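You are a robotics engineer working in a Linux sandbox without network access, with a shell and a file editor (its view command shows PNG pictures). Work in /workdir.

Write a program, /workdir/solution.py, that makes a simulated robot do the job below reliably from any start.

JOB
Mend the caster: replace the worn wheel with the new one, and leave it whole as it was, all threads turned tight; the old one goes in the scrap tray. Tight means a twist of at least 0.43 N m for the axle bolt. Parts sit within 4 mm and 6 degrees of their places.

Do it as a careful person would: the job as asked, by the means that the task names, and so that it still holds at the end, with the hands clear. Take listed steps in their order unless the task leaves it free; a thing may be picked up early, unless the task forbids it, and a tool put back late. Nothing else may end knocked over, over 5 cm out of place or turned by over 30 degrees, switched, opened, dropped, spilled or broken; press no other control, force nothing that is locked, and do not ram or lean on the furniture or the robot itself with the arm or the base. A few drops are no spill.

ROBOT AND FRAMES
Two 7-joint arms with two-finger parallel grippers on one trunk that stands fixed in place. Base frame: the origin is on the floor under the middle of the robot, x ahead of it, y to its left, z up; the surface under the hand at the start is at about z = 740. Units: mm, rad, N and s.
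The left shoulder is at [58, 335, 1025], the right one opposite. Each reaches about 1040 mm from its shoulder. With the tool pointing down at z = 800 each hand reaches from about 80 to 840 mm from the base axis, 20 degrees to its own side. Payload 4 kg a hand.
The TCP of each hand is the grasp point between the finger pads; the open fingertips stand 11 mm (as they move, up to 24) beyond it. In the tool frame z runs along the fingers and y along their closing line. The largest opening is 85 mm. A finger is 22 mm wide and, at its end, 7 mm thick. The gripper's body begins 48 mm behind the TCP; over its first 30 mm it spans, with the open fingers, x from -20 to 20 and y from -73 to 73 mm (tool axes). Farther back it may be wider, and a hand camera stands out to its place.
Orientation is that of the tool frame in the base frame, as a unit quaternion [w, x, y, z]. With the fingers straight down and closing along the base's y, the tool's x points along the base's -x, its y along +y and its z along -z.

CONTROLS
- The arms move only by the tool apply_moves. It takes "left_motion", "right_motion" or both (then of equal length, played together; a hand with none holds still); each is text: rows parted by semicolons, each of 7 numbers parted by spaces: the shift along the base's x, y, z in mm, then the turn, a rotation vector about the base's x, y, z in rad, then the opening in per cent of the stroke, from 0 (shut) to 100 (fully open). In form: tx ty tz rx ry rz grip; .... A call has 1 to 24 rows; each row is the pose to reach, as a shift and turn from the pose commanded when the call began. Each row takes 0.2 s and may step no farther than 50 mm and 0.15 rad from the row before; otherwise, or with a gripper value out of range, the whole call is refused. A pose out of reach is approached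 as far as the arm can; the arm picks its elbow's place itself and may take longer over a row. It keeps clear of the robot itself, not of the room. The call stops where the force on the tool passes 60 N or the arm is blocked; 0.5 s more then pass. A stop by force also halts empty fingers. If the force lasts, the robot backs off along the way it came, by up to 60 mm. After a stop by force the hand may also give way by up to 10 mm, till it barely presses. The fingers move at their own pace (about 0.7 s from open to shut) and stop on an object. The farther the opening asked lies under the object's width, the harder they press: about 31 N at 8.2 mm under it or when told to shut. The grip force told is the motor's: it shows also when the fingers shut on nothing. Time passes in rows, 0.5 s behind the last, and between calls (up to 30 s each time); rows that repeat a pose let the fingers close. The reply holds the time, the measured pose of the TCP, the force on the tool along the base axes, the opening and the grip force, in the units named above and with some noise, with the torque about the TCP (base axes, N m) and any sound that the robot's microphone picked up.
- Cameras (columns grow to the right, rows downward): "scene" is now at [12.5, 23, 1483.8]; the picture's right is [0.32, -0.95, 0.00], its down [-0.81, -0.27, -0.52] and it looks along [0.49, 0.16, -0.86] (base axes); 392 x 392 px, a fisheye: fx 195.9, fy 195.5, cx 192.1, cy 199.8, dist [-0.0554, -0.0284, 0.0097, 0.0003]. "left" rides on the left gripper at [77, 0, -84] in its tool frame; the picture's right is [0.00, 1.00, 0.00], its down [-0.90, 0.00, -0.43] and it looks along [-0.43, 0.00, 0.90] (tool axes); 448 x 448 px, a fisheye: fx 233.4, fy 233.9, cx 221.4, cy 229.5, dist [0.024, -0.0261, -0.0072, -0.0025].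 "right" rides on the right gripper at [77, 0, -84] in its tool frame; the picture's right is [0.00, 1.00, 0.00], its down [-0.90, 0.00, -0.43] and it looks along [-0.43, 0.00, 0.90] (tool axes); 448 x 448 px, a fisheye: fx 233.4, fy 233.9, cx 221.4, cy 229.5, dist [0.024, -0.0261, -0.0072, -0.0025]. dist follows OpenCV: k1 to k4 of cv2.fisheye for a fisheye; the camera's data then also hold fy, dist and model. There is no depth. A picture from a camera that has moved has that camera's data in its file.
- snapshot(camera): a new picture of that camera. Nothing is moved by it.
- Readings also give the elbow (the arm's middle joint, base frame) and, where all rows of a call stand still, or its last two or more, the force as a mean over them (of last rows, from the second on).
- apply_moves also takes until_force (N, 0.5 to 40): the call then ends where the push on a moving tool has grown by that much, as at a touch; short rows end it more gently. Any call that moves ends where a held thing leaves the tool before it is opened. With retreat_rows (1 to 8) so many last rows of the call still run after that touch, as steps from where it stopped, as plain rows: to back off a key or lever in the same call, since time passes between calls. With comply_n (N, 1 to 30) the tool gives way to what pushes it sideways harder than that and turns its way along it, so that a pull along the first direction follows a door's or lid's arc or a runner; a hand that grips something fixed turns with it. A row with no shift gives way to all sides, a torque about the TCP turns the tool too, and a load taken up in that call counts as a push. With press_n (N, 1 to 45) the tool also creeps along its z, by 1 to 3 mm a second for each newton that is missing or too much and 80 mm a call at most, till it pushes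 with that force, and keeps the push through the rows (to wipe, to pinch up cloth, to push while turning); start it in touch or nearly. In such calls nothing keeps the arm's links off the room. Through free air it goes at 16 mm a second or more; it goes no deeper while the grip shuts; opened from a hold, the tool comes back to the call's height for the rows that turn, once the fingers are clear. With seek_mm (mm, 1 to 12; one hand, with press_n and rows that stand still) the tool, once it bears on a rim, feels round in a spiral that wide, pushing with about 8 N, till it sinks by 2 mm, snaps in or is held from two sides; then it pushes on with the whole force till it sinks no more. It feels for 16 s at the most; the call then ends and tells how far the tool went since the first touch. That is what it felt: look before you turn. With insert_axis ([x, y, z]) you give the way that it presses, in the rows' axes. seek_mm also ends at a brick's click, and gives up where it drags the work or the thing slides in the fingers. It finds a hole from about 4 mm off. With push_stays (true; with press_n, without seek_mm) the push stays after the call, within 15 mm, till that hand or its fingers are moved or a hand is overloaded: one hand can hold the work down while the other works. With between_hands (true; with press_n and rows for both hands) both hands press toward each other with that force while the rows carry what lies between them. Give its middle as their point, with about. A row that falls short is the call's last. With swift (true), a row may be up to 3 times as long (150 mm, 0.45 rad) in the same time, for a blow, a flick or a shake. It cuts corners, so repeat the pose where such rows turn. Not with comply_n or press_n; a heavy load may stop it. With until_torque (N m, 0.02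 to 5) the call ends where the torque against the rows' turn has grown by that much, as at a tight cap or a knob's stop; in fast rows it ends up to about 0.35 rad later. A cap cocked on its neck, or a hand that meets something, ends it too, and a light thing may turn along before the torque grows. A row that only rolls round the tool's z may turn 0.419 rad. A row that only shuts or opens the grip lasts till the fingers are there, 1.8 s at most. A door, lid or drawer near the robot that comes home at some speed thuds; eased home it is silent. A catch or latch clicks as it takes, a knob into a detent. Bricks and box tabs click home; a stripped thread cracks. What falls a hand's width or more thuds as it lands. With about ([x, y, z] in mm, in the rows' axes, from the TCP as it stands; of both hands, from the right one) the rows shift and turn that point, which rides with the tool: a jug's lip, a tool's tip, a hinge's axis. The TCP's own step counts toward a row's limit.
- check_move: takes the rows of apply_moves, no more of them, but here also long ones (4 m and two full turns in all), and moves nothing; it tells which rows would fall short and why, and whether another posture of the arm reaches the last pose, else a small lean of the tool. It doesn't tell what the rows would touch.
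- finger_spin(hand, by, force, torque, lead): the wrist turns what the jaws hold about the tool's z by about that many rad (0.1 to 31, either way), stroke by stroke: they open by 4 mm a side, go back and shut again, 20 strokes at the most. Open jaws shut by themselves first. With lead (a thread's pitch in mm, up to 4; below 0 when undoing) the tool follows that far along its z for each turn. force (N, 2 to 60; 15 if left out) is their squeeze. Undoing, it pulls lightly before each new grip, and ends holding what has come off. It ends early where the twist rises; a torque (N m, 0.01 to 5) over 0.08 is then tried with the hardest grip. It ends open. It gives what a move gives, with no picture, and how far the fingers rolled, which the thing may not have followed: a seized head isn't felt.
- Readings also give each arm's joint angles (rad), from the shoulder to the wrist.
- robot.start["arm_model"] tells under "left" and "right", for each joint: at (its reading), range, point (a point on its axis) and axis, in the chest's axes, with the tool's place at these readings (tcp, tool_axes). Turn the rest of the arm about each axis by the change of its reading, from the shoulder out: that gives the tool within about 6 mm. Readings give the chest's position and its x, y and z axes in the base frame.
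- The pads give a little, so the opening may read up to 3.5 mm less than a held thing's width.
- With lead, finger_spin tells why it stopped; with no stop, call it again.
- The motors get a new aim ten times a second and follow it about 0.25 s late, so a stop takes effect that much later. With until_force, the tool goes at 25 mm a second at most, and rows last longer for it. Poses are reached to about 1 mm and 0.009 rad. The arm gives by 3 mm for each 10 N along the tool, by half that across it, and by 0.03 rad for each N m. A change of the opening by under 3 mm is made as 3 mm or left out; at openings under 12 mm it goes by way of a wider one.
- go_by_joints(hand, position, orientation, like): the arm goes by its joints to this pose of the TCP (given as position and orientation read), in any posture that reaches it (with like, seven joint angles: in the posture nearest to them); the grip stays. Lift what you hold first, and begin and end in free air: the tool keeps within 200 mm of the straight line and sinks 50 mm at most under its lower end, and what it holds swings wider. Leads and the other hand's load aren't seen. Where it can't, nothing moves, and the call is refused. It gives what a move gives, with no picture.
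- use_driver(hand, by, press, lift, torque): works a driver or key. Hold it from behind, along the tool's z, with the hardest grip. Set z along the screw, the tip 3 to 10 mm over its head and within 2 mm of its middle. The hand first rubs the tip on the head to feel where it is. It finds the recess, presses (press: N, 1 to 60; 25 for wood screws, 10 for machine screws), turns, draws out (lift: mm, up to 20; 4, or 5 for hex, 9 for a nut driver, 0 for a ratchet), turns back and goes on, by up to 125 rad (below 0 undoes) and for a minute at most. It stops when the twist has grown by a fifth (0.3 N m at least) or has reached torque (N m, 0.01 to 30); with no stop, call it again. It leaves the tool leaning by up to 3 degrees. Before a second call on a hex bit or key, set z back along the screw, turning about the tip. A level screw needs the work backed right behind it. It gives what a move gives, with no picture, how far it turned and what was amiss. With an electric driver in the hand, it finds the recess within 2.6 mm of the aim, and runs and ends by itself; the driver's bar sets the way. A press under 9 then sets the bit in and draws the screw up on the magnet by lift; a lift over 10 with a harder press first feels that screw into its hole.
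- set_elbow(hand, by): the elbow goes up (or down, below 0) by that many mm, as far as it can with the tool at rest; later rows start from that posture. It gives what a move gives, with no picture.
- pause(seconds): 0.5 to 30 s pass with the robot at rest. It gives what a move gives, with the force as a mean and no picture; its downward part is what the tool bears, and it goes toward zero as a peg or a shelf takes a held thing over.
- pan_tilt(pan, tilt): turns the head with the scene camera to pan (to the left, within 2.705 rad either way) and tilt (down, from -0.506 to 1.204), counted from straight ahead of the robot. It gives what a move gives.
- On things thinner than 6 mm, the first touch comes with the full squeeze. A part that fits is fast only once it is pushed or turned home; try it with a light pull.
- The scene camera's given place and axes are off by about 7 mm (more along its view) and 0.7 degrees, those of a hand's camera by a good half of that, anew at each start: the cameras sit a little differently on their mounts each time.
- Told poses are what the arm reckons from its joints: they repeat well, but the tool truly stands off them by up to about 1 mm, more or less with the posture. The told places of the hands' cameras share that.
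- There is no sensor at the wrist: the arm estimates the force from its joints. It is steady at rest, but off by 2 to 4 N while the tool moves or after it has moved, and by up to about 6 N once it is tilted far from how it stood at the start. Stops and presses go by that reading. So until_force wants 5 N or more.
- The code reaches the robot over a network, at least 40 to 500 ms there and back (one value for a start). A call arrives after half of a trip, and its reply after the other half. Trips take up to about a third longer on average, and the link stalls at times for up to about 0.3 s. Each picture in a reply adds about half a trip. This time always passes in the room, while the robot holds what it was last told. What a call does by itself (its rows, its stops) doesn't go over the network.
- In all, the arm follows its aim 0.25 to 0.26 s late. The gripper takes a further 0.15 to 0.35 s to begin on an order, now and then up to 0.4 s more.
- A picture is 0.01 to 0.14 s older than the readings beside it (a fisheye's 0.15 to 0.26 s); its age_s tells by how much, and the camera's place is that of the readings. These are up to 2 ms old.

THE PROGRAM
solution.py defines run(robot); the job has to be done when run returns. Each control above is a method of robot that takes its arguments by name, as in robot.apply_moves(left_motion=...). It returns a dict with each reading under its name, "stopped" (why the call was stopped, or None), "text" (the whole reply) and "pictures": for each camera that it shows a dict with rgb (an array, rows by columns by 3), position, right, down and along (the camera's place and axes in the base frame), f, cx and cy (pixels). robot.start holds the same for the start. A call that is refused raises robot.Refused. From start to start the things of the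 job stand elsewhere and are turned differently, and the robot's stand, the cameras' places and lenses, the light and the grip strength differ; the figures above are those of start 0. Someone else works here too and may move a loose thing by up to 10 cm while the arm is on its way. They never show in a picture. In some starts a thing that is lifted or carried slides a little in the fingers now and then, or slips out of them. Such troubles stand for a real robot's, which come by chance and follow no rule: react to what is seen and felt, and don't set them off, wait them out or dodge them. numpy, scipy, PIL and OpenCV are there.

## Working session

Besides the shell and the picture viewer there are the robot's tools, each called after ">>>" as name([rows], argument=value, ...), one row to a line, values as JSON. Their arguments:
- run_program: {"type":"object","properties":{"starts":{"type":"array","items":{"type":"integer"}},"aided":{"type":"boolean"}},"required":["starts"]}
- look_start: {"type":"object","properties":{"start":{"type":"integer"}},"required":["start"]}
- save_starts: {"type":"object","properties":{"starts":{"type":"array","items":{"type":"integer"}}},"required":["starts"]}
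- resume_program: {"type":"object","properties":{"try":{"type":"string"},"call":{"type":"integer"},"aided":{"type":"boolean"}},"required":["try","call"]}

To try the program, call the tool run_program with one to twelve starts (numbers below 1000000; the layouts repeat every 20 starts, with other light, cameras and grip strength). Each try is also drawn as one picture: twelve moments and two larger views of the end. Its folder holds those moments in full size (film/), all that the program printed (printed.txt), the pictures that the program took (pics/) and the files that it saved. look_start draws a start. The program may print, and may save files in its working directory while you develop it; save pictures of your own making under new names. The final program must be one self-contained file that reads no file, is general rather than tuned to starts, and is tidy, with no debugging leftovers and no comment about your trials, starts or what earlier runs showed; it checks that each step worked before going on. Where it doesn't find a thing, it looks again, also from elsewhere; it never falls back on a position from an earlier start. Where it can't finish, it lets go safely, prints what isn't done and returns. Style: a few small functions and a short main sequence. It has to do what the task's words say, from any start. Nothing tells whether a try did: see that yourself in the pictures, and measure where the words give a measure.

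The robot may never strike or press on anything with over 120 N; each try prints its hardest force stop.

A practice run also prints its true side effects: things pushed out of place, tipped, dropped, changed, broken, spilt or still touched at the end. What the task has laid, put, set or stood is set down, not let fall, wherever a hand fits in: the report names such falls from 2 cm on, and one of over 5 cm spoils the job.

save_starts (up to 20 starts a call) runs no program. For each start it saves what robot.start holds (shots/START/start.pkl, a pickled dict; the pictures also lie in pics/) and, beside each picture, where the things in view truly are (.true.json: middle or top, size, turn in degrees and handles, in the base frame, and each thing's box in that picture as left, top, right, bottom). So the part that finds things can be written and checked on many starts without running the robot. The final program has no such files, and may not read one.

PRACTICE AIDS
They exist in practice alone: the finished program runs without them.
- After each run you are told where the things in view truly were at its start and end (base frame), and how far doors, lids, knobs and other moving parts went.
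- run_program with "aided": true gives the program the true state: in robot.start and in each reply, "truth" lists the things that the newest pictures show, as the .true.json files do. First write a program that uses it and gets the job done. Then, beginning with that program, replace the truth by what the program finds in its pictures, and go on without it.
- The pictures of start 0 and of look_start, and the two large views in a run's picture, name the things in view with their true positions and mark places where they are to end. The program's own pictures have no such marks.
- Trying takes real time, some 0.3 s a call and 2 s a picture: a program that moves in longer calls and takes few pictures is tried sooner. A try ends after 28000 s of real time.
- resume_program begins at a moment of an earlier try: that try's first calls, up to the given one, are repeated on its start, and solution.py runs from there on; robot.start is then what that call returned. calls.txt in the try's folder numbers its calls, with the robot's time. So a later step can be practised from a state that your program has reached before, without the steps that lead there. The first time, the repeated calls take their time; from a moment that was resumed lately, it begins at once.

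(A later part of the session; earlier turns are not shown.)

```bash
cd /workdir && cat mk.sh ex2.sh && wc -l src/* && cat src/e_job.py
```

```text
cd /workdir; cat src/*.py > solution.py; [ "$1" = final ] || cat dev/wrap.py >> solution.py; python -m pyflakes solution.py 2>/dev/null; python -c "import ast;ast.parse(open('solution.py').read())"; wc -l solution.py
cd /workdir; cat src/*.py $1 dev/wrap.py > solution.py
  119 src/a_base.py
  229 src/b_arm.py
  160 src/c_see.py
   65 src/d_rim.py
  519 src/e_job.py
 1092 total
# ---------------------------------------------------------------- the job

VANTAGES = [(480, -120, 0.0), (600, -380, 0.0), (560, 130, 0.6), (420, -330, -1.2), (420, 60, 1.6)]
HEIGHTS = {LEG.name: FORK_TOP, NEW_WHEEL.name: STAND_WHEEL + HALF_WHEEL, KEY.name: KEY_TOP, TRAY.name: TRAY_RIM}
KEY_GRIP, TIGHT = 17, 0.74

# How a thing that lies on the bench along x is gripped, and where its tip is.
Lying = namedtuple('Lying', 'shape width grip axes tip')
LYING_KEY = Lying(FALLEN_KEY, 18, (-9, 22, FINGERTIP), down(TURN / 4), (94, 0, 9))
LYING_BOLT = Lying(FALLEN_BOLT, 8, (19, 0, FINGERTIP), down(0), (62, 0, 4))


class Job:
    """The steps of the repair. Each of them may be begun again after a miss."""

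    def __init__(self, robot):
        self.left, self.hand = Arm(robot, 'left'), Arm(robot, 'right')
        self.places, self.failed_carries, self.left_undone = {}, [], []
        self.overview = self.between_holes = self.key_azimuth = self.carry = self.front = self.fallen_tip = None
        self.key_tip = KEY_LENGTH - KEY_GRIP

    def attempt(self, step, *arguments):
        for _ in range(5):
            try:
                return step(*arguments)
            except Miss as miss:
                print(f'{step.__name__}: {miss}')
                with suppress(Miss):
                    self.hand.back_off()
                    self.left.back_off()
        raise GiveUp(step.__name__)

    # ------------------------------------------------------------ finding things

    def guesses(self, shape, height):
        """Where the thing was last seen, then where it shows from other sides."""
        if shape.name in self.places:
            yield at(self.places[shape.name], height)
        for x, y, azimuth in VANTAGES:
            seen = self.hand.look(np.array([x, y, TABLE]), 490, azimuth).find(shape, at(BENCH, height), 480)
            if seen.match > shape.least_match:
                yield seen.centre

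    def sight(self, shape, guess, distance=170, reach=110):
        """Measures a thing near the guess from straight above; None if it is not there."""
        for _ in range(3):
            seen = self.hand.look(guess, distance).find(shape, guess, reach)
            if seen.match < shape.least_match:
                break
            if apart(seen.centre, guess) < 12 and seen.share > 0.62:
                self.places[shape.name] = seen.centre
                return seen
            guess = seen.centre
        return None

    def locate(self, shape, height=None, distance=170, reach=110):
        for guess in self.guesses(shape, height or HEIGHTS[shape.name]):
            seen = self.sight(shape, guess, distance, reach)
            if seen:
                return seen
        raise Miss(f'the {shape.name} is not to be seen')

    def survey(self):
        self.left.park()
        self.hand.park()
        x, y, azimuth = VANTAGES[0]
        view = self.hand.look(np.array([x, y, TABLE]), 490, azimuth)
        self.hand.camera_gain = colour_gain(view)
        self.overview = View(view.picture, self.hand.camera_error, self.hand.camera_gain)
        for shape in (LEG, NEW_WHEEL, KEY, TRAY):
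            seen = self.overview.find(shape, at(BENCH, HEIGHTS[shape.name]), 480)
            if seen.match > shape.least_match:
                self.places[shape.name] = seen.centre

    def calibrate(self):
        centre = self.locate(NEW_WHEEL).centre
        views = [self.hand.look(centre, distance, self.hand.outward(centre) + turn)
                 for distance, turn in ((170, -1.5), (260, -1.5), (260, 1.5), (170, 1.5))]
        self.hand.camera_error = mounting_error([(view, view.find(NEW_WHEEL, centre, 30)) for view in views])

    def find_fork(self, distance=170):
        """The place of the axle on top of the fork; notes the side to which the fork is open."""
        caster = self.locate(LEG, distance=distance)
        self.front = heading(caster.yaw)
        return caster.centre

    def find_bolt_hole(self):
        key = self.places[BOLT_HOLE.name] = self.locate(KEY).centre
        self.between_holes = at(self.locate(BOLT_HOLE, BLOCK_TOP, 220, 80).centre - key, 0)
        expect(abs(np.linalg.norm(self.between_holes) - 61) < 8, 'the hole for the bolt is not beside the key')

    def find_key_hole(self, distance):
        """The two holes of the empty block look alike; they are told apart by how they lay at first."""
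        block = self.locate(EMPTY_BLOCK, BLOCK_TOP, distance)
        onward = turned(UP * block.yaw) @ (-35, 50, 0)
        if onward @ self.between_holes < 0:
            self.places[EMPTY_BLOCK.name] = block.centre + onward
        return self.places[EMPTY_BLOCK.name]

    def free_spot(self):
        """A bare place on the bench, well away from everything, to lay something down."""
        points, hsv = self.overview.plan(BENCH, 120, 4)
        room = 4 * cv2.distanceTransform(np.uint8(cv2.blur(wood(hsv), (3, 3)) > 0.3), cv2.DIST_L2, 5)
        for shape in (KEY, COVER):
            room = np.minimum(room, np.linalg.norm(points - at(self.places[shape.name], TABLE), axis=2) - 70)
        wish = at((self.places[LEG.name] + self.places[KEY.name]) / 2, TABLE)
        worth = np.minimum(room, 100) - 0.15 * np.linalg.norm(points - wish, axis=2)
        return points.reshape(-1, 3)[worth.argmax()]

    def obstacles(self, stand=(50, STAND_WHEEL + HALF_WHEEL)):
        """What a level hand has to keep clear of, as upright cylinders (x, y, radius, top): robot, room and work."""
        def beside(ahead, aside, radius, top):
            return (*(axle + ahead * self.front + aside * cross(UP, self.front))[:2], radius, top)

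        x, y, _ = axle = self.places[LEG.name]
        things = [(NEW_WHEEL, stand), (KEY, (60, KEY_TOP)), (TRAY, (100, TRAY_RIM)), (COVER, (15, TABLE + 18))]
        return [(0, 0, 60, 2000), (60, 330, 60, 1000), (60, -330, 60, 1000),
                (0, 0, 3000, TABLE - 5), (x, y + 1750, 1000, 2000), (x, y - 1750, 1000, 2000), (x + 700, y, 450, 1010),
                beside(-110, 0, 55, FORK_TOP + 6), beside(-30, 45, 5, FORK_TOP), beside(-30, -45, 5, FORK_TOP),
                *((*self.places[shape.name][:2], *size) for shape, size in things if shape.name in self.places)]

    # ------------------------------------------------------------ a key or bolt that has fallen

    def pick_fallen(self, lying):
        """Grips the thing off the bench; notes where its tip then is in the tool's frame."""
        hand = self.hand
        seen = self.locate(lying.shape, TABLE + 7, 220)
        centre, turn = at(seen.centre, TABLE), turned(UP * seen.yaw)
        grip, axes = centre + turn @ lying.grip, turn @ lying.axes
        hand.open(lying.width + 22)
        hand.travel(grip + UP * 24, axes)
        hand.settle(grip + UP * 24, axes)
        expect(hand.touch(grip - UP * 10, axes, step=2), 'the fingers did not meet the bench')
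        hand.shift(UP * 1.2)
        hand.grasp(lying.width, lying.shape.name)
        self.fallen_tip = (centre + turn @ lying.tip - hand.position) @ axes
        hand.shift(UP * 30, step=10)

    def stand_up(self, lying, hole):
        """Turns a fallen thing upright and stands it in the hole, from the side where the arm has most room."""
        hand, obstacles = self.hand, np.array(self.obstacles())
        if not hand.holding:
            self.pick_fallen(lying)
            hand.travel(at(hole, TABLE + 240), hand.over(hole))
        choices = [frame(heading(azimuth), -UP) @ lying.axes for azimuth in np.arange(0, TURN, 0.1)]
        axes = min(choices, key=lambda axes: sum(
            strain(hand.side, (hole + UP * rise - axes @ (self.fallen_tip + UP * back), axes), obstacles)
            for rise, back in ((120, 0), (-30, 0), (-30, 45))))
        rim = hole - axes @ self.fallen_tip
        hand.swing(rim + UP * 120, axes)
        hand.peck(rim, axes, -UP, 25)
        hand.back_off()

    # ------------------------------------------------------------ the cover

    def pull_cover(self):
        """A short tug gets the cover off before the loose holder can follow it."""
        hand = self.hand
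        self.places[COVER.name] = self.find_fork()
        cover = self.locate(COVER, COVER_TOP, reach=20).centre
        hand.pick(cover + UP * 8, hand.over(cover), 25, 'cover')
        hand.rows([(0, 0, 22, 0, 0, 0)])
        if hand.position[2] < COVER_TOP + 24:
            hand.rows([(0, 0, -z, 0, 0, 0) for z in range(2, 23, 4)])
            hand.release()
            raise Miss('the cover sticks')

    def lay_cover_down(self):
        hand = self.hand
        spot = self.places[COVER.name] = self.free_spot()
        if hand.holding:
            hand.travel(at(spot, TABLE + 50), hand.over(spot))
            expect(hand.touch(at(spot, TABLE + 20), hand.axes), 'the cover did not meet the bench')
            hand.release()

    def put_cover_on(self):
        hand = self.hand
        if not hand.holding:
            cover = self.locate(COVER, TABLE + 18, 220).centre
            hand.pick(cover + UP * 8, hand.over(cover), 25, 'cover')
        axle = self.find_fork()
        hand.travel(at(axle, COVER_TOP + 32), hand.over(axle))
        hand.settle(at(axle, COVER_TOP + 32), hand.over(axle))
        hand.touch(at(axle, COVER_TOP + 6), hand.over(axle))
        if hand.position[2] > COVER_TOP + 12:
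            hand.rows([np.zeros(6)] * 3, press_n=8, seek_mm=2)
        hand.release()
        self.places[COVER.name] = axle

    def press_cover(self):
        hand = self.hand
        axle = self.find_fork()
        cover = self.locate(COVER, COVER_TOP).centre
        hand.feel(cover)
        hand.rows([np.zeros(6)] * 6, press_n=42)
        if 'snap' not in str(hand.reply.get('heard')):
            hand.rows([(0, 0, -3, 0, 0, 0)] * 3)
        hand.rows([(0, 0, 40, 0, 0, 0)])
        gap = hand.feel(cover) - hand.feel(axle - 32 * self.front)
        hand.shift(UP * 50)
        expect(gap < 0.9, 'the cover does not sit down on the fork')

    # ------------------------------------------------------------ the key

    def lay_key_flat(self):
        """Takes a key that leans or stands on something by what the fingers get of it, and lays it on the bench."""
        hand = self.hand
        if not hand.holding:
            handle = self.locate(HANDLE, TABLE + 40, 260)
            hand.open(40)
            hand.travel(at(handle.centre, TABLE + 160), down(nearest_half_turn(handle.yaw, hand.outward(handle.centre))))
            hand.touch(at(handle.centre, TABLE + 25), hand.axes)
            hand.grasp(14, 'key', 10)
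            hand.draw_out(UP * 60)
        spot = self.places[FALLEN_KEY.name] = self.free_spot()
        hand.travel(spot + UP * 200, hand.over(spot) @ turned([0.5, 0, 0]))
        hand.touch(spot, hand.axes)
        hand.open(60)
        hand.shift(UP * 100)

    def find_key(self):
        """The key in its block; one that has fallen is stood there again."""
        with suppress(Miss):
            return self.locate(KEY)
        try:
            self.locate(FALLEN_KEY, TABLE + 7, 220)
        except Miss:
            self.attempt(self.lay_key_flat)
        self.attempt(self.stand_up, LYING_KEY, self.find_key_hole(220))
        self.places[KEY.name] = self.places.pop(EMPTY_BLOCK.name)
        return self.locate(KEY)

    def take_key(self):
        """Grips the handle by its sides, in line with the shaft however that leans in its hole."""
        hand, key = self.hand, self.find_key()
        hole = self.places.get(EMPTY_BLOCK.name, key.centre)
        shaft = unit(at(hole, BLOCK_TOP - 21) - key.centre) if apart(hole, key.centre) < 8 else -UP
        if self.key_azimuth is None:
            self.key_azimuth = nearest_half_turn(key.yaw, hand.outward(key.centre))
        self.places[EMPTY_BLOCK.name], self.key_tip = key.centre, KEY_LENGTH - KEY_GRIP
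        axes = frame(shaft, heading(nearest_half_turn(key.yaw, self.key_azimuth)))
        hand.pick(key.centre + KEY_GRIP * shaft, axes, 18, 'key')
        hand.draw_out(-48 * shaft)

    def return_key(self):
        if self.hand.holding:
            self.places[KEY.name] = hole = self.find_key_hole(300)
            self.hand.insert(hole, down(self.key_azimuth), self.key_tip, 42)
        self.find_key()

    def aim_key(self):
        """Brings the key over the bolt; gives the tool's place when the key's tip rests on the bolt's head."""
        hand = self.hand
        if not hand.holding:
            self.take_key()
        axle = self.find_fork(240)
        beside = axle - 18 * self.front
        hand.travel(beside + UP * (self.key_tip + 22), hand.axes)
        expect(hand.touch(beside + UP * (self.key_tip - 15), hand.axes), 'the key did not meet the fork')
        self.key_tip = hand.position[2] - FORK_TOP
        head = at(axle, hand.position[2] + BOLT_HEAD)
        hand.move((at(hand.position, head[2] + 10), hand.axes), (head + UP * 10, hand.axes))
        return head

    def stroke(self, head, way, radius):
        """Turns the key in a spiral till it drops into the socket, then turns on; tells whether that did it."""
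        hand, limit = self.hand, {'until_torque': 0.3} if way < 0 else {}
        hand.roll(wrap(hand.outward(head) - azimuth_of(hand.axes[:, 0])) - way * 2.2)
        hand.settle(head + UP * 8, hand.axes)
        weight, idle = hand.read('contact_force')[2], hand.read('ft_torque')[2]
        hand.touch(head - UP * 7, hand.axes)
        idle, stopped = (idle + hand.read('ft_torque')[2]) / 2, False
        if hand.position[2] > head[2] - 2.5:
            radii = radius * np.minimum(np.arange(1, 25) / 19, np.arange(23, -1, -1) / 5)
            spiral = [(*r * heading(i * TURN / 7), 0, 0, way * 0.12 * (i + 1)) for i, r in enumerate(radii)]
            stopped = hand.rows(spiral, press_n=4 + max(weight, 0), **limit)
        if hand.position[2] > head[2] - 2.5:
            hand.touch(at(hand.position, head[2] - 7), hand.axes, 7, step=2)
        if hand.position[2] > head[2] - 2.5:
            return False
        stopped = stopped or hand.roll(way * 1.5, 0.15, **limit)
        return way > 0 or stopped and self.twist_home(idle)

    def twist_home(self, idle):
        """Turns on in small steps, reading the twist at rest; tells whether it has stayed high."""
        twists = [0.0]
        while len(twists) < 20 and np.mean(twists[-2:]) < TIGHT:
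            self.hand.roll(-0.04)
            twists.append(self.hand.read('ft_torque')[2] - idle)
        self.hand.roll(0.1)
        return np.mean(twists[-2:]) >= TIGHT

    def draw_key(self, way):
        """Takes the twist off the key, which would hold it in the socket, and lifts it out."""
        clear = self.hand.position + UP * 12
        for _ in range(4):
            self.hand.roll(-way * 0.05)
            if not self.hand.touch(clear, self.hand.axes, 7):
                return self.hand.shift(UP * 30)
        raise Miss('the key sticks in the socket')

    def turn_bolt(self, way):
        for radius in (2, 2, 3.25, 3.25, 4.5):
            done = self.stroke(self.aim_key(), way, radius)
            self.draw_key(way)
            if done:
                return True
        return False

    def loosen_bolt(self):
        """Whether the bolt has come loose shows when the fingers run it out."""
        self.turn_bolt(1)

    def tighten_bolt(self):
        expect(self.turn_bolt(-1), 'the key does not turn the bolt tight')

    # ------------------------------------------------------------ the bolt

    def feel_bolt(self):
        """The top of the bolt in the fork. A bolt that has fallen is first stood in there again."""
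        for _ in range(2):
            axle = self.find_fork()
            height = self.hand.feel(axle)
            if height > BOLT_HEAD / 2:
                return axle + UP * height
            self.attempt(self.stand_up, LYING_BOLT, axle)
        raise Miss('the bolt is not in the fork')

    def sight_bolt(self, hole):
        """The top of the bolt, if that stands in the block; the empty hole looks alike, but smaller."""
        seen = self.sight(BOLT, hole + UP * 28, 200, 15)
        return seen.centre if seen and seen.growth > -0.7 else None

    def unscrew_bolt(self):
        """A bolt that has dropped back onto the mouth of its thread only comes off again after a turn forward."""
        hand, axle = self.hand, self.find_fork()
        height = hand.feel(axle)
        if height < BOLT_HEAD / 2:
            return
        for by, lead, calls in [(6, PITCH, 1), (-31, -0.1, 4)][int(height < BOLT_HEAD + 4):]:
            hand.pick(axle + UP * 25, hand.over(axle), 13, 'bolt')
            hand.spin(by, lead, calls)
        if not hand.holding:
            self.attempt(self.loosen_bolt)
            self.attempt(self.return_key)
            raise Miss('the bolt did not come off its thread')

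    def park_bolt(self):
        """A bolt that falls onto the bench instead lies there till it is needed."""
        hand = self.hand
        if not hand.holding:
            self.unscrew_bolt()
        if hand.holding:
            hole = self.locate(BOLT_HOLE, BLOCK_TOP, 260).centre
            hand.insert(hole, hand.upright(hole + UP * 100), 80, 42)
            expect(self.sight_bolt(hole) is not None, 'the bolt does not stand in the block')

    def put_bolt_in(self):
        hand, hole = self.hand, self.places[BOLT_HOLE.name]
        if not hand.holding:
            top = self.sight_bolt(hole)
            if top is None:
                return self.feel_bolt()
            hand.pick(top + UP * 7, hand.over(top), 13, 'bolt')
            hand.draw_out(UP * 46)
        axle = self.find_fork(200)
        return hand.insert(axle, hand.upright(axle + UP * 95), 77, 50)

    def run_bolt_down(self):
        hand, top = self.hand, self.feel_bolt()
        hand.pick(top + UP * 16, hand.over(top), 13, 'bolt')
        hand.spin(31, PITCH)
        expect(hand.feel(at(top, FORK_TOP)) < BOLT_HEAD + 2.5, 'the bolt does not take its thread')

    # ------------------------------------------------------------ the wheels

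    def take_wheel(self, name, first, last, obstacles, crowding):
        """Plans for both arms; the left one leaves the right free to look, but must not be in its way."""
        plans = [Carry(self.left, first, last, np.array(obstacles + crowding), self.failed_carries),
                 Carry(self.hand, first, last, np.array(obstacles), self.failed_carries)]
        plans[1].cost += 1
        self.carry = min(plans, key=lambda plan: plan.cost)
        self.failed_carries.append(self.carry)
        self.hand.park()
        self.carry.take(name)
        self.failed_carries.clear()

    def pull_worn_wheel(self):
        tray = at(self.locate(TRAY, distance=280).centre, TRAY_FLOOR + 56)
        wheel = self.locate(NEW_WHEEL).centre
        axle = at(self.find_fork(), FORK_WHEEL)
        pulled = axle + 85 * self.front
        first = [(axle + UP * 150, 0, 40), (axle, 0, 40), (axle, 0, 0), (pulled, 0, 0), (pulled + UP * 110, 0.1, 0)]
        last = [(tray + UP * 120, 0.7, -12), (tray, 0.7, -12), (tray + UP * 60, 0.7, 50)]
        self.take_wheel('worn wheel', first, last, self.obstacles(), [(*wheel[:2], 70, 2000)])
        if self.carry.arm.touch(*self.carry.first[3], 10):
            self.carry.arm.touch(*self.carry.first[2])
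            self.carry.arm.open(46)
            raise Miss('the worn wheel sticks in the fork')
        self.places[GUARD.name] = at(pulled, FORK_WHEEL + HALF_WHEEL + 8)

    def scrap_worn_wheel(self):
        carry, arm = self.carry, self.carry.arm
        above, (position, axes), away = carry.last
        if arm.holding:
            if arm is self.left:
                self.hand.park()
            arm.move(carry.first[-1], *carry.middle, above, (position + UP * 30, axes), step=35)
            expect(arm.touch(position - UP * 20, axes), 'the worn wheel did not meet the tray')
            arm.open(85)
            arm.move((arm.position - 60 * axes[:, 2], axes), away, step=20)
            arm.shift(UP * 70)
            arm.park()
        tray = at(self.places[TRAY.name], TRAY_FLOOR + HALF_WHEEL)
        wheel = self.hand.look(tray, 280).find(SCRAP, tray, 60)
        if wheel.match < SCRAP.least_match:
            self.left_undone.append(self.scrap_worn_wheel)
        if arm is self.hand:
            self.places[GUARD.name] = wheel.centre + UP * (HALF_WHEEL + 8)

    def move_guard(self):
        hand = self.hand
        if not hand.holding:
            guard = self.locate(GUARD, self.places[GUARD.name][2], 210, 60).centre
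            azimuth = self.carry.start + np.pi if self.left.holding else hand.outward(guard)
            hand.pick(guard + UP * 13, down(azimuth), 56, 'guard')
            hand.draw_out(UP * 24)
        hub = self.locate(NEW_WHEEL, distance=215).centre
        hand.insert(hub, hand.over(hub), 41, 20)
        self.places[GUARD.name] = hub

    def change_over(self):
        """The left hand holds the worn wheel while its guard is taken; the right one first has to lay it down."""
        steps = [self.move_guard, self.scrap_worn_wheel]
        for step in steps if self.carry.arm is self.left else steps[::-1]:
            self.attempt(step)

    def take_new_wheel(self):
        axle = at(self.find_fork(), FORK_WHEEL)
        wheel = at(self.locate(GUARD, STAND_WHEEL + HALF_WHEEL + 8).centre, STAND_WHEEL)
        before = axle + 100 * self.front
        first = [(wheel + UP * 160, 0.1, 40), (wheel, 0.1, 40), (wheel, 0.1, 0), (wheel + UP * 110, 0.1, 0)]
        last = [(before + UP * 95, 0.04, 0), (before, 0.04, 0), (axle, 0.04, 0),
                (axle, 0.04, 40), (axle + UP * 150, 0.04, 40)]
        self.take_wheel('new wheel', first, last, self.obstacles(stand=(12, STAND_WHEEL - 8)), [])
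        self.carry.arm.shift(UP * 20, step=6)
        self.carry.arm.move(self.carry.first[-1], *self.carry.middle, self.carry.last[0], step=35)

    def level_wheel(self):
        """Rests a wheel that droops in the fingers on top of the fork, and grips it anew."""
        carry, arm = self.carry, self.carry.arm
        position, axes = rim_pose((at(self.places[LEG.name], FORK_TOP + HALF_WHEEL), 0.1, 0), carry.end, carry.flip)
        arm.move(carry.last[1], carry.last[0], (position + UP * 50, axes), step=30)
        arm.touch(position, axes, 12)
        arm.open(34)
        arm.grasp(2 * HALF_WHEEL - 1, 'new wheel')
        arm.move((position + UP * 30, axes), carry.last[0], step=20)

    def fit_new_wheel(self):
        """The wheel with its guard barely passes between the legs, so the hand tries it at several heights."""
        if not self.carry.arm.holding:
            self.take_new_wheel()
        if self.carry.droops():
            self.level_wheel()
        arm, (home, axes) = self.carry.arm, self.carry.last[2]
        arm.move((home + 100 * self.front + UP * 3, axes), step=30)
        arm.touch(home + 66 * self.front + UP * 3, axes, 8)
        for i in range(12):
            expect(not self.carry.droops(), 'the new wheel droops in the fingers')
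            rise = UP * 0.7 * ((i + 1) // 2) * (1 if i % 2 else -1)
            arm.move((home + (apart(arm.position, home) + 2.5) * self.front + rise, axes))
            arm.touch(home - 4 * self.front + rise, axes, 6)
            if apart(arm.position, home) < 22:
                arm.shift(self.front)
                arm.open(46)
                arm.move(self.carry.last[3], step=12)
                arm.move(self.carry.last[4], step=30)
                return arm.park()
        raise Miss('the new wheel does not go into the fork')

    def centre_new_wheel(self):
        """Nudges the wheel, by its guard, till its bore lies under the hole in the fork."""
        hand = self.hand
        for tolerance in (1.0, 1.3, 1.6, 2.0):
            axle = self.find_fork()
            wheel = hand.look(axle, 170).find(NEW_WHEEL, at(axle, FORK_WHEEL + HALF_WHEEL), 25)
            expect(wheel.match > 0.4, 'the new wheel is not in the fork')
            if apart(wheel.centre, axle) < tolerance:
                return
            grip = axle + self.front * ((wheel.centre - axle) @ self.front) + UP * 7.5
            axes = down(nearest_half_turn(azimuth_of(self.front), hand.outward(axle)))
            hand.pick(grip, axes, 56, 'guard')
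            hand.touch(at(axle, grip[2]), axes, 8)
            hand.release()
        raise Miss('the new wheel is not centred in the fork')

    def clear_away(self):
        self.hand.park()


def run(robot):
    job = Job(robot)
    steps = [job.survey, job.calibrate, job.find_bolt_hole,
             job.pull_cover, job.lay_cover_down, job.loosen_bolt, job.return_key, job.park_bolt,
             job.pull_worn_wheel, job.change_over, job.fit_new_wheel, job.centre_new_wheel,
             job.put_bolt_in, job.run_bolt_down, job.tighten_bolt, job.return_key,
             job.put_cover_on, job.press_cover, job.clear_away]
    while steps:
        step = steps.pop(0)
        try:
            job.attempt(step)
        except (GiveUp, robot.Refused):
            job.left_undone.append(step)
            job.hand.let_go()
            job.left.let_go()
            if step != job.return_key:
                break
    if job.left_undone:
        print('Not done:', ', '.join(step.__name__.replace('_', ' ') for step in job.left_undone + steps))
```

```bash
cd /workdir && cat src/a_base.py src/b_arm.py
```

```text
"""Replaces the worn wheel of a caster.

The right hand does all work from above and all the looking. The wheels are too wide for
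the jaws, so they are carried by the rim in a level grip, by whichever arm has room for it.
"""
from collections import namedtuple
from contextlib import suppress

import cv2
import numpy as np
from scipy.ndimage import gaussian_filter1d
from scipy.optimize import least_squares
from scipy.spatial.transform import Rotation

# Heights in the base frame and sizes of the parts, in mm.
TABLE = 740
TRAY_FLOOR, TRAY_RIM = TABLE + 4, TABLE + 40
BLOCK_TOP, KEY_TOP = TABLE + 50, TABLE + 120
STAND_WHEEL, FORK_WHEEL = TABLE + 69, TABLE + 86
FORK_TOP, COVER_TOP = TABLE + 114, TABLE + 132
HALF_WHEEL, DISC_RADIUS = 14, 38.4
KEY_LENGTH, BOLT_HEAD, PITCH = 112, 8, 1.25
FINGERTIP, WRIST = 22.5, 309.5
BENCH = np.array([500.0, -80.0, TABLE])
CAMERA = np.array([77.0, 0.0, -84.0])
UP = np.array([0.0, 0.0, 1.0])


class Miss(Exception):
    """A step did not have the effect that it should have."""


class GiveUp(Exception):
    """A step has missed too often."""


def expect(condition, message):
    if not condition:
        raise Miss(message)


# ---------------------------------------------------------------- geometry

def unit(v):
    return v / np.linalg.norm(v)


def heading(azimuth):
    return np.array([np.cos(azimuth), np.sin(azimuth), 0.0])


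def azimuth_of(v):
    return np.arctan2(v[1], v[0])


def wrap(angle):
    return (angle + np.pi) % (2 * np.pi) - np.pi


def at(point, z):
    return np.array([point[0], point[1], z], float)


def apart(a, b):
    return np.hypot(a[0] - b[0], a[1] - b[1])


def cross(a, b):
    return np.array([a[1] * b[2] - a[2] * b[1], a[2] * b[0] - a[0] * b[2], a[0] * b[1] - a[1] * b[0]])


def turned(rotation_vector):
    return Rotation.from_rotvec(rotation_vector).as_matrix()


def step_between(start, end):
    """The shift and the turn that lead from one pose to another."""
    return np.r_[end[0] - start[0], Rotation.from_matrix(end[1] @ start[1].T).as_rotvec()]


def frame(z, x):
    z = unit(z)
    x = unit(x - z * (x @ z))
    return np.array([x, cross(z, x), z]).T


def down(azimuth):
    """Fingers straight down, the camera standing out toward the azimuth."""
    return frame(-UP, heading(azimuth))


def nearest_half_turn(azimuth, wish):
    return wish + wrap(2 * (azimuth - wish)) / 2


def shoulder(side):
    return np.array([60.0, 330.0 if side == 'left' else -330.0, 1025.0])


def euler_zyz(m):
    return np.arctan2(m[1, 2], m[0, 2]), np.arccos(np.clip(m[2, 2], -1, 1)), np.arctan2(m[2, 1], -m[2, 0])


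def posture(side, position, axes):
    """Joint angles, elbow and wrist for a tool pose, with the elbow at its highest."""
    upper, fore = 420.8, 314.4
    wrist = position - WRIST * axes[:, 2]
    line = unit(wrist - shoulder(side))
    span = np.clip(np.linalg.norm(wrist - shoulder(side)), 120, upper + fore - 0.1)
    along = (upper ** 2 - fore ** 2 + span ** 2) / (2 * span)
    arm = along * line + np.sqrt(upper ** 2 - along ** 2) * unit(UP - line * line[2])
    forearm = span * line - arm
    a1, a2, a3 = euler_zyz(frame(arm, forearm))
    a5, a6, a7 = euler_zyz(frame(forearm, -arm).T @ axes * [-1, -1, 1])
    s = 1 if side == 'left' else -1
    joints = np.array([-s * a1, a2, s * a3, np.arccos(unit(arm) @ unit(forearm)), s * a5, a6, s * a7])
    return joints, shoulder(side) + arm, wrist


# ---------------------------------------------------------------- moving

class Arm:
    """One arm, with its newest readings."""

    def __init__(self, robot, side):
        self.robot, self.side, self.reply = robot, side, robot.start
        self.opening = self.read('finger_gap')
        self.holding = False
        self.camera_error, self.camera_gain = np.zeros(6), np.ones(3)

    def read(self, name):
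        return self.reply[f'{self.side}_{name}']

    @property
    def position(self):
        return np.array(self.read('position'), float)

    @property
    def axes(self):
        return Rotation.from_quat(np.roll(self.read('orientation'), -1)).as_matrix()

    def motion(self, steps):
        grip = min(100.0, self.opening / 0.85)
        return {f'{self.side}_motion': '; '.join(' '.join(f'{v:.4f}' for v in (*step, grip)) for step in steps)}

    def rows(self, steps, **options):
        """Plays rows of shift and turn; tells whether the call was stopped."""
        self.reply = self.robot.apply_moves(**self.motion(steps), **options)
        if self.holding:
            self.holding = self.read('finger_gap') > 4 and 'left the tool' not in (self.reply['stopped'] or '')
            expect(self.holding, 'it slipped out of the fingers')
        return bool(self.reply['stopped'])

    def can_follow(self, poses):
        steps = [step_between((self.position, self.axes), pose) for pose in poses]
        return 'fall short' not in self.robot.check_move(**self.motion(steps))['text']

    def follow(self, poses, step=45, **options):
        """Goes through the poses in straight lines; tells whether it was stopped on the way."""
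        path = [(self.position, self.axes)]
        for pose in poses:
            (start, start_axes), (shift, turn) = path[-1], np.split(step_between(path[-1], pose), 2)
            count = int(max(np.linalg.norm(shift) / step, np.linalg.norm(turn) / 0.14)) + 1
            path += [(start + shift * t, turned(turn * t) @ start_axes) for t in np.arange(1, count + 1) / count]
        for first in range(0, len(path) - 1, 24):
            if self.rows([step_between(path[first], pose) for pose in path[first + 1:first + 25]], **options):
                return True
        return False

    def move(self, *poses, step=45, **options):
        stopped = self.follow(poses, step, **options)
        expect(not stopped, 'the hand met something on its way')
        expect(np.linalg.norm(self.position - poses[-1][0]) < 12, 'a pose is out of reach')

    def settle(self, position, axes):
        """Takes out what is left of the error in the pose."""
        for _ in range(2):
            if np.linalg.norm(self.position - position) > 0.8:
                self.move((position, axes))

    def shift(self, offset, **options):
        self.move((self.position + offset, self.axes), **options)

    def touch(self, position, axes, force=5, step=4):
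        """Goes slowly toward the position; tells whether it met something."""
        return self.follow([(position, axes)], step, until_force=force)

    def roll(self, angle, step=0.4, **options):
        """Turns about the vertical, the fingers pointing down."""
        turns = np.linspace(0, angle, int(abs(angle) / step) + 2)[1:]
        return self.rows([(0, 0, 0, 0, 0, turn) for turn in turns], **options)

    def open(self, gap):
        self.holding, self.opening = False, gap
        self.rows([np.zeros(6)])

    def grasp(self, width, name, leeway=4):
        self.open(0)
        self.holding = abs(self.read('finger_gap') - width) < leeway
        expect(self.holding, f'the fingers did not get hold of the {name}')

    def overreach(self, position):
        """How much too far out the position lies for a hand that points down."""
        wrist = position + UP * WRIST - shoulder(self.side)
        return max(np.hypot(*wrist[:2]) - np.sqrt(720 ** 2 - wrist[2] ** 2), 0)

    def within_reach(self, position):
        return position - heading(self.outward(position)) * self.overreach(position)

    def upright(self, position):
        """The fingers down, but tilted outward as far as it takes to reach the position."""
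        return self.over(position) @ turned([0, self.overreach(position) / WRIST, 0])

    def travel(self, position, axes):
        """Goes up to a clear height, across and down, turning the way that the wrist allows."""
        height = max(TABLE + (222 if self.holding else 185), position[2])
        start = self.within_reach(at(self.position, max(self.position[2], height)))
        end = self.within_reach(at(position, height))
        middle = (start + end) / 2
        twists = [wrap(azimuth_of(a[:, 0]) - self.outward(p)) for p, a in ((start, self.axes), (end, axes))]
        halfway = [(middle, down(self.outward(middle) + np.mean(twists)))] if max(np.abs(twists)) > 1 else []
        self.move((start, self.axes), *halfway, (end, axes), (position, axes))

    def swing(self, position, axes):
        """Goes to a pose in free air by the joints, else in a straight line, ending with the elbow up."""
        try:
            self.reply = self.robot.go_by_joints(
                hand=self.side, position=position.tolist(),
                orientation=np.roll(Rotation.from_matrix(axes).as_quat(), 1).tolist(),
                like=posture(self.side, position, axes)[0].tolist())
        except self.robot.Refused:
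            expect(self.can_follow([(position, axes)]), 'the arm finds no way to a pose')
            self.move((position, axes))
            self.reply = self.robot.set_elbow(hand=self.side, by=300)
        expect(np.linalg.norm(self.position - position) < 12, 'a pose is out of reach')

    def outward(self, point):
        return azimuth_of(point - shoulder(self.side))

    def over(self, point):
        return down(self.outward(point))

    def park(self):
        position = shoulder(self.side) * [1, 1.42, 1] + [320, 0, 150]
        self.swing(position, self.over(position))

    def look(self, point, distance, azimuth=None):
        """Takes a picture from straight above the point, or from as near to that as the arm reaches."""
        axes = self.over(point) if azimuth is None else down(azimuth)
        self.travel(self.within_reach(point + UP * distance - axes @ CAMERA), axes)
        self.reply = self.robot.pause(seconds=0.5)
        picture = self.robot.snapshot(camera=self.side)['pictures'][self.side]
        return View(picture, self.camera_error, self.camera_gain)

    def feel(self, point):
        """Tells how far above the point the shut fingers meet something, and stays there."""
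        self.open(0)
        self.travel(point + UP * (FINGERTIP + 30), self.over(point))
        self.touch(point + UP * (FINGERTIP - 6), self.axes)
        return self.position[2] - FINGERTIP - point[2]

    def pick(self, position, axes, width, name):
        """Grips a thing from above."""
        self.open(width + 18)
        self.travel(position - 35 * axes[:, 2], axes)
        self.settle(position - 35 * axes[:, 2], axes)
        self.touch(position, axes, 8)
        expect(np.linalg.norm(self.position - position) < 4, f'the fingers do not get down to the {name}')
        self.grasp(width, name)

    def draw_out(self, offset):
        """Draws the held thing gently out of its seat."""
        start, axes = self.position, self.axes
        if self.touch(start + offset, axes, 10):
            self.touch(start, axes)
            self.release()
            raise Miss('it sticks in its seat')

    def peck(self, rim, axes, way, depth):
        """Sinks the held shaft along the way into a hole; rim is the tool's place when the tip is at its mouth.

        Where the tip meets the rim instead, it dabs lightly at the spots of a spiral till it finds no hold.
        """
        self.settle(rim - 14 * way, axes)
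        level = -np.inf
        for step in np.diff([0.55 * r * heading(3.55 * r) for r in np.sqrt(range(100))], axis=0):
            if self.position @ way > level + 1.3:
                self.touch(self.position + ((rim - self.position) @ way + depth + 2) * way, axes, step=2)
                level, step = self.position @ way, step + 2.2 * way
            if level > rim @ way + depth / 2:
                return self.release()
            self.rows([(*(share * step - lift * way), 0, 0, 0) for share, lift in ((0, 5), (1, 5), (1, 2), (1, 0))])
        raise Miss('it does not go into its hole')

    def insert(self, hole, axes, length, depth):
        """Sets a shaft, whose tip is that far along the tool's z, into an upright hole."""
        self.travel(hole - (length + 18) * axes[:, 2], axes)
        self.peck(hole - length * axes[:, 2], axes, axes[:, 2], depth)

    def spin(self, by, lead, calls=4):
        """Runs a bolt with the fingers till it is snug, or till it comes off and is lifted out.

        While it rises, the hand goes down again between calls, so that the head ends deep between the pads.
        """
        start = self.position
        for _ in range(calls):
            self.reply = self.robot.finger_spin(hand=self.side, by=by, lead=lead, force=20)
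            self.holding = 'still held' in (self.reply['stopped'] or '')
            self.opening = 0 if self.holding else self.read('finger_gap')
            if self.reply['stopped']:
                break
            if by < 0:
                self.touch(start - UP, self.axes, step=2)
        try:
            if self.holding:
                self.draw_out(UP * 75)
            else:
                self.release()
        finally:
            self.roll(-self.read('joint angles')[6])

    def release(self):
        self.open(self.read('finger_gap') + 16)
        self.shift(-40 * self.axes[:, 2])

    def back_off(self):
        """Gets clear of the work after a miss. Only what is rightly held stays in the fingers."""
        upright = self.axes[2, 2] < -0.9
        if not self.holding and self.opening == 0:
            self.open(self.read('finger_gap') + 16)
        if self.position[2] < TABLE + 240 and (upright or not self.holding):
            self.follow([(self.position - 40 * self.axes[:, 2], self.axes)], step=20)
        if not upright and not self.holding:
            self.follow([(at(self.position, TABLE + 240), self.axes)])
            self.park()

    def let_go(self):
        """Sets down what it holds, a level hand tilted so as to get low enough, and gets clear."""
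        with suppress(Miss, self.robot.Refused):
            if self.holding:
                fingers = self.axes[:, 2]
                self.move((at(self.position, TABLE + 220), frame(fingers - UP * 0.8, self.axes[:, 0])))
                self.touch(at(self.position, TABLE), self.axes)
                self.open(85)
        with suppress(Miss, self.robot.Refused):
            self.back_off()
```

```bash
cd /workdir && cat dev/x1.py && cat src/c_see.py src/d_rim.py && cat dev/ed.py && ls runs | tail -15
```

```text
def run(robot):
    job = Job(robot); hand = job.hand
    hand.opening = 0; hand.back_off()
    job.survey()
    job.places.update({EMPTY_BLOCK.name: np.array([451.,-279,790]), KEY.name: np.array([451.,-279,860]), COVER.name: np.array([477.,-70,758]), NEW_WHEEL.name: np.array([592.,-98,823])})
    job.find_fork()
    job.between_holes = turned(UP*np.radians(269))@np.array([-35.,50,0]); job.key_azimuth = np.radians(89)
    job.attempt(job.tighten_bolt); job.attempt(job.return_key)
# ---------------------------------------------------------------- seeing

Shape = namedtuple('Shape', 'name colour outline period least_match', defaults=[0.45])
Sighting = namedtuple('Sighting', 'centre yaw growth match share')


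def circle(radius, spread=np.pi, count=72):
    """Points and normals of a circle, or of its part within the spread about the x axis."""
    return np.array([(radius * heading(a), heading(a)) for a in np.linspace(-spread, spread, count)])


def edge(start, end, count=20):
    """Points and normals of a straight edge with the inside on its left."""
    start, end = at(start, 0), at(end, 0)
    return np.array([(point, cross(unit(end - start), UP)) for point in np.linspace(start, end, count)])


def rectangle(length, width, x=0, y=0):
    corners = np.array([(1, -1), (1, 1), (-1, 1), (-1, -1), (1, -1)]) * (length / 2, width / 2) + (x, y)
    return np.concatenate([edge(a + (b - a) * 0.12, b + (a - b) * 0.12) for a, b in zip(corners, corners[1:])])


def tee(head, shaft):
    """A lying key or bolt with its shaft along x, from the length and width of its parts."""
    return np.r_[rectangle(*head, -head[0] / 2)[20:], rectangle(*shaft, shaft[0] / 2)[np.r_[:40, 60:80]]]


def tint(low, high, saturation):
    """A shade that passes one half where a hue between low and high (degrees) is that saturated."""
    def shade(hsv):
        off = abs((hsv[..., 0] - (low + high) / 2 + 180) % 360 - 180) - (high - low) / 2
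        return np.clip(0.5 + np.minimum(-off / 8, (hsv[..., 1] - saturation) * 4), 0, 1) * (hsv[..., 2] > 25)
    return shade


def steel(hsv):
    return np.clip(np.minimum(1.3 - hsv[..., 1] / 0.3, hsv[..., 2] / 100 - 0.6), 0, 1)


def dark(hsv):
    return np.clip(1.5 - hsv[..., 2] / 85, 0, 1)


def drab(hsv):
    return np.clip(2.2 - hsv[..., 1] * hsv[..., 2] / 30, 0, 1)


def orange_or_dark(hsv):
    return np.maximum(orange(hsv), dark(hsv))


red, orange, yellow = tint(-25, 12, 0.25), tint(8, 28, 0.48), tint(41, 75, 0.3)
wood, green = tint(18, 50, 0.15), tint(90, 170, 0.2)
WOOD, TURN = np.array([185, 158, 117]), 2 * np.pi
LEG = Shape('caster', steel, np.r_[circle(22.3, 1.45, 40), edge((0, 22.4), (-56, 28.8)), edge((-56, -28.8), (0, -22.4))], TURN)
COVER = Shape('bolt cover', red, circle(12.3), 0)
GUARD = Shape('thread guard', yellow, circle(28), 0)
NEW_WHEEL = Shape('new wheel', red, circle(DISC_RADIUS), 0)
KEY = Shape('hex key', orange, rectangle(80, 18), TURN / 2)
HANDLE = Shape('handle of the key', orange, rectangle(60, 18)[np.r_[20:40, 60:80]], TURN / 2, 0.55)
BOLT = Shape('axle bolt', steel, circle(6.5), 0)
BOLT_HOLE = Shape('hole for the bolt', dark, rectangle(9.5, 9.5), TURN / 4)
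EMPTY_BLOCK = Shape('tool block', dark, np.r_[rectangle(8.3, 8.3), rectangle(9.5, 9.5, -35, 50)], TURN)
TRAY = Shape('scrap tray', green, rectangle(170, 150), TURN / 2)
SCRAP = Shape('worn wheel', lambda hsv: 1 - green(hsv), circle(49), 0, 0.3)
FALLEN_KEY = Shape('fallen key', orange_or_dark, tee((18, 80), (94, 6)), TURN)
FALLEN_BOLT = Shape('fallen bolt', drab, tee((8, 12), (62, 7)), TURN, 0.6)


class View:
    """A picture and its camera, whose mounting error (shift, turn) and colour cast are taken out."""

    def __init__(self, picture, error, gain=1.0):
        told = np.array([picture['right'], picture['down'], picture['along']]).T
        self.position = picture['position'] + told @ error[:3]
        self.axes = told @ turned(error[3:])
        self.picture, self.rgb = picture, np.float32(picture['rgb'] * gain)

    def colours(self, points):
        """Hue, saturation and value at a two-dimensional array of points."""
        local = (points - self.position) @ self.axes
        radius = np.hypot(local[..., 0], local[..., 1]) + 1e-9
        angle = np.arctan2(radius, local[..., 2])
        scale = np.where(angle < 1.3, angle * np.polyval([*self.picture['dist'][::-1], 1], angle ** 2), 9) / radius
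        u = self.picture['cx'] + self.picture['f'] * scale * local[..., 0]
        v = self.picture['cy'] + self.picture['fy'] * scale * local[..., 1]
        rgb = cv2.remap(self.rgb, np.float32(u), np.float32(v), cv2.INTER_LINEAR)
        return cv2.cvtColor(rgb, cv2.COLOR_RGB2HSV)

    def plan(self, centre, cells, step):
        """The points of a level grid around the centre, and their colours."""
        x, y = np.mgrid[-cells:cells + 1, -cells:cells + 1] * step
        points = centre + np.dstack([x, y, 0 * x])
        return points, self.colours(points)

    def even_out(self):
        """Takes out shadows and all else but thin things that lie on wood."""
        ground = np.float32(cv2.medianBlur(np.uint8(self.rgb.clip(1, 255)), 25))
        on_wood = wood(cv2.cvtColor(ground, cv2.COLOR_RGB2HSV))[..., None] > 0.5
        self.rgb = np.float32(np.where(on_wood, self.rgb / ground, 1) * WOOD)

    def find(self, shape, near, half):
        """The best match for the shape in a level square around the point."""
        if shape.colour is drab:
            self.even_out()
        size = np.linalg.norm(shape.outline[:, 0], axis=1).max() + 4
        step = 1 if half < 150 else 2
        rim = int(size / step)
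        points, hsv = self.plan(near, int(half / step) + rim, step)
        shade, best = np.float32(shape.colour(hsv)), (-1, near, 0)
        for yaw in np.arange(0, shape.period + 0.01, 3 / size):
            template = np.zeros((2 * rim + 1, 2 * rim + 1), np.float32)
            for side in (-1, 1):
                spots = (shape.outline[:, 0] + 2.5 * side * shape.outline[:, 1]) @ turned(UP * yaw).T
                np.add.at(template, tuple(np.int32(np.round(spots.T[:2] / step)) + rim), -side / len(spots))
            _, match, _, (j, i) = cv2.minMaxLoc(cv2.matchTemplate(shade, template, cv2.TM_CCORR))
            if match > best[0]:
                best = match, points[i + rim, j + rim], yaw
        return self.fit(shape, *best)

    def fit(self, shape, match, centre, yaw):
        """Lays the outline onto the edges of its colour, and tells the share of it that fits."""
        growth = 0.0
        for width in (3.5, 2.0, 2.0):
            spokes, normals = (shape.outline[:, i] @ turned(UP * yaw).T for i in range(2))
            offsets = growth + np.arange(-width - 1, width + 1, 0.1)
            shade = shape.colour(self.colours((centre + spokes)[:, None] + offsets[:, None] * normals[:, None]))
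            fall = -gaussian_filter1d(shade, 6, axis=1, order=1)[:, 10:-10]
            found, clear = offsets[10 + fall.argmax(1)], fall.max(1) > 0.012
            model = np.c_[normals[:, :2], np.cross(spokes, normals)[:, 2] / 30, np.ones(len(found))]
            change = least_squares(lambda x: np.r_[(model @ x - found)[clear], 0.1 * x], np.zeros(4),
                                   loss='soft_l1', f_scale=0.2).x
            centre, yaw, growth = centre + at(change, 0), yaw + change[2] / 30, change[3]
        return Sighting(centre, yaw, growth, match, np.mean(clear & (abs(model @ change - found) < 1)))


def colour_gain(view):
    """Factors for red, green and blue that give the bench its usual colour."""
    hsv = view.plan(BENCH, 60, 4)[1]
    usual = np.median(hsv[wood(hsv) > 0.5], axis=0).reshape(1, 1, 3)
    return WOOD / cv2.cvtColor(usual, cv2.COLOR_HSV2RGB).ravel()


def mounting_error(sightings):
    """The camera's error that makes views of the new wheel from several sides agree."""
    def misfit(x):
        radii = []
        for view, seen in sightings:
            true = View(view.picture, x[:6])
            rim = seen.centre + circle(DISC_RADIUS + seen.growth)[::9, 0]
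            rays = (rim - view.position) @ view.axes @ true.axes.T
            points = true.position + rays * (seen.centre[2] - true.position[2]) / rays[:, 2:]
            radii += [apart(point, x[6:]) - DISC_RADIUS for point in points]
        return np.r_[radii, x[:3] / 15, x[3:6] * 40]

    result = least_squares(misfit, np.r_[np.zeros(6), sightings[0][1].centre[:2]], x_scale='jac')
    expect(abs(result.fun[:-6]).max() < 1.5, 'the views of the new wheel do not agree')
    return result.x[:6]


# ---------------------------------------------------------------- carrying a wheel by its rim

# The hand as balls (x, y, z, radius in the tool frame), and how far the joints turn.
HAND = np.array([(x, sign * y, z, r) for sign in (-1, 1)
                 for x, y, z, r in [(0, 22, -5, 11), (0, 34, -35, 14), (0, 50, -60, 18), (0, 50, -85, 18), (60, 27, -168, 22)]]
                + [(0, 0, -z, 46) for z in range(110, 290, 35)] + [(0, 0, -310, 55), (80, 0, -88, 24), (62, 0, -120, 18)])
JOINT_RANGE = np.array([9, 2.2, 9, 2.53, 3.05, 2.04, 3.05])


def rim_pose(station, azimuth, flip):
    """The tool's pose for a wheel's centre, the hand's pitch and its distance from the grip."""
    centre, pitch, back = station
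    axes = frame(-heading(azimuth) * np.cos(pitch) - UP * np.sin(pitch), flip * cross(UP, heading(azimuth)))
    return centre - (56 + back) * axes[:, 2], axes


def strain(side, pose, obstacles):
    """Grows steeply as the arm nears its limits or the hand an upright cylinder (x, y, radius, top)."""
    joints, _, wrist = posture(side, *pose)
    span = np.linalg.norm(wrist - shoulder(side))
    balls = (pose[0] + HAND[:, :3] @ pose[1].T)[:, None]
    beside = np.linalg.norm(balls[..., :2] - obstacles[:, :2], axis=2) - obstacles[:, 2]
    above = balls[..., 2] - obstacles[:, 3]
    gaps = (np.hypot(beside.clip(0), above.clip(0)) - HAND[:, 3:]).min(0)
    margins = np.r_[gaps, 100 * (JOINT_RANGE - abs(joints)), 725 - span]
    return np.exp(-margins.clip(-200) / 12).sum() + 20 * any(abs(joints) > JOINT_RANGE)


class Carry:
    """The easiest way for an arm to take a wheel through some stations, over a middle one, and on through others."""

    def __init__(self, arm, first, last, obstacles, failed):
        middle = [tuple(a + (b - a) * t for a, b in zip(first[-1], last[0])) for t in (1 / 3, 2 / 3)]
        azimuths = np.radians(np.arange(70, 311, 5))
        i, j = np.indices((len(azimuths), len(azimuths)))
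        self.arm, self.cost = arm, np.inf
        for flip in (-1, 1):
            start, one, two, end = (
                np.array([sum(strain(arm.side, rim_pose(s, a, flip), obstacles) for s in group) for a in azimuths])
                for group in (first, middle[:1], middle[1:], last))
            start += sum(4 * (abs(azimuths - plan.start) < 0.4) for plan in failed if plan.arm is arm)
            costs = start[i] + one[(2 * i + j + 1) // 3] + two[(i + 2 * j + 1) // 3] + end[j] + 0.002 * abs(i - j)
            if costs.min() < self.cost:
                self.cost, self.flip = costs.min(), flip
                self.start, self.end = azimuths[i.flat[costs.argmin()]], azimuths[j.flat[costs.argmin()]]
        self.first = [rim_pose(s, self.start, self.flip) for s in first]
        self.middle = [rim_pose(s, a, self.flip) for s, a in zip(middle, np.linspace(self.start, self.end, 4)[1:])]
        self.last = [rim_pose(s, self.end, self.flip) for s in last]

    def take(self, name):
        """Comes down in front of the wheel and grips its rim."""
        above, before, grip = self.first[:3]
        self.arm.open(46)
        self.arm.swing(*above)
        expect(self.arm.can_follow(self.first + self.middle + self.last), f'the way for the {name} is out of reach')
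        self.arm.move(before, step=30)
        self.arm.settle(*before)
        expect(not self.arm.touch(*grip, 8), f'the fingers met something before the {name}')
        self.arm.grasp(2 * HALF_WHEEL - 1, name)

    def droops(self):
        """A wheel that rolls down between the pads forces them apart."""
        return self.arm.read('finger_gap') > 2 * HALF_WHEEL - 0.7


def sub(f,a,b):
    t=open(f).read(); assert t.count(a)==1,(f,a,t.count(a)); open(f,'w').write(t.replace(a,b))
def between(f,a,b,new):
    t=open(f).read(); i=t.index(a); j=t.index(b,i); open(f,'w').write(t[:i]+new+t[j:])
A,B,C,D,J=['/workdir/src/'+x for x in('a_base.py','b_arm.py','c_see.py','d_rim.py','e_job.py')]
066_start14
067_start14
068_start200
068_start221
068_start242
068_start263
068_start284
068_start305
068_start326
068_start347
068_start368
068_start389
068_start410
068_start431
069_start410
```

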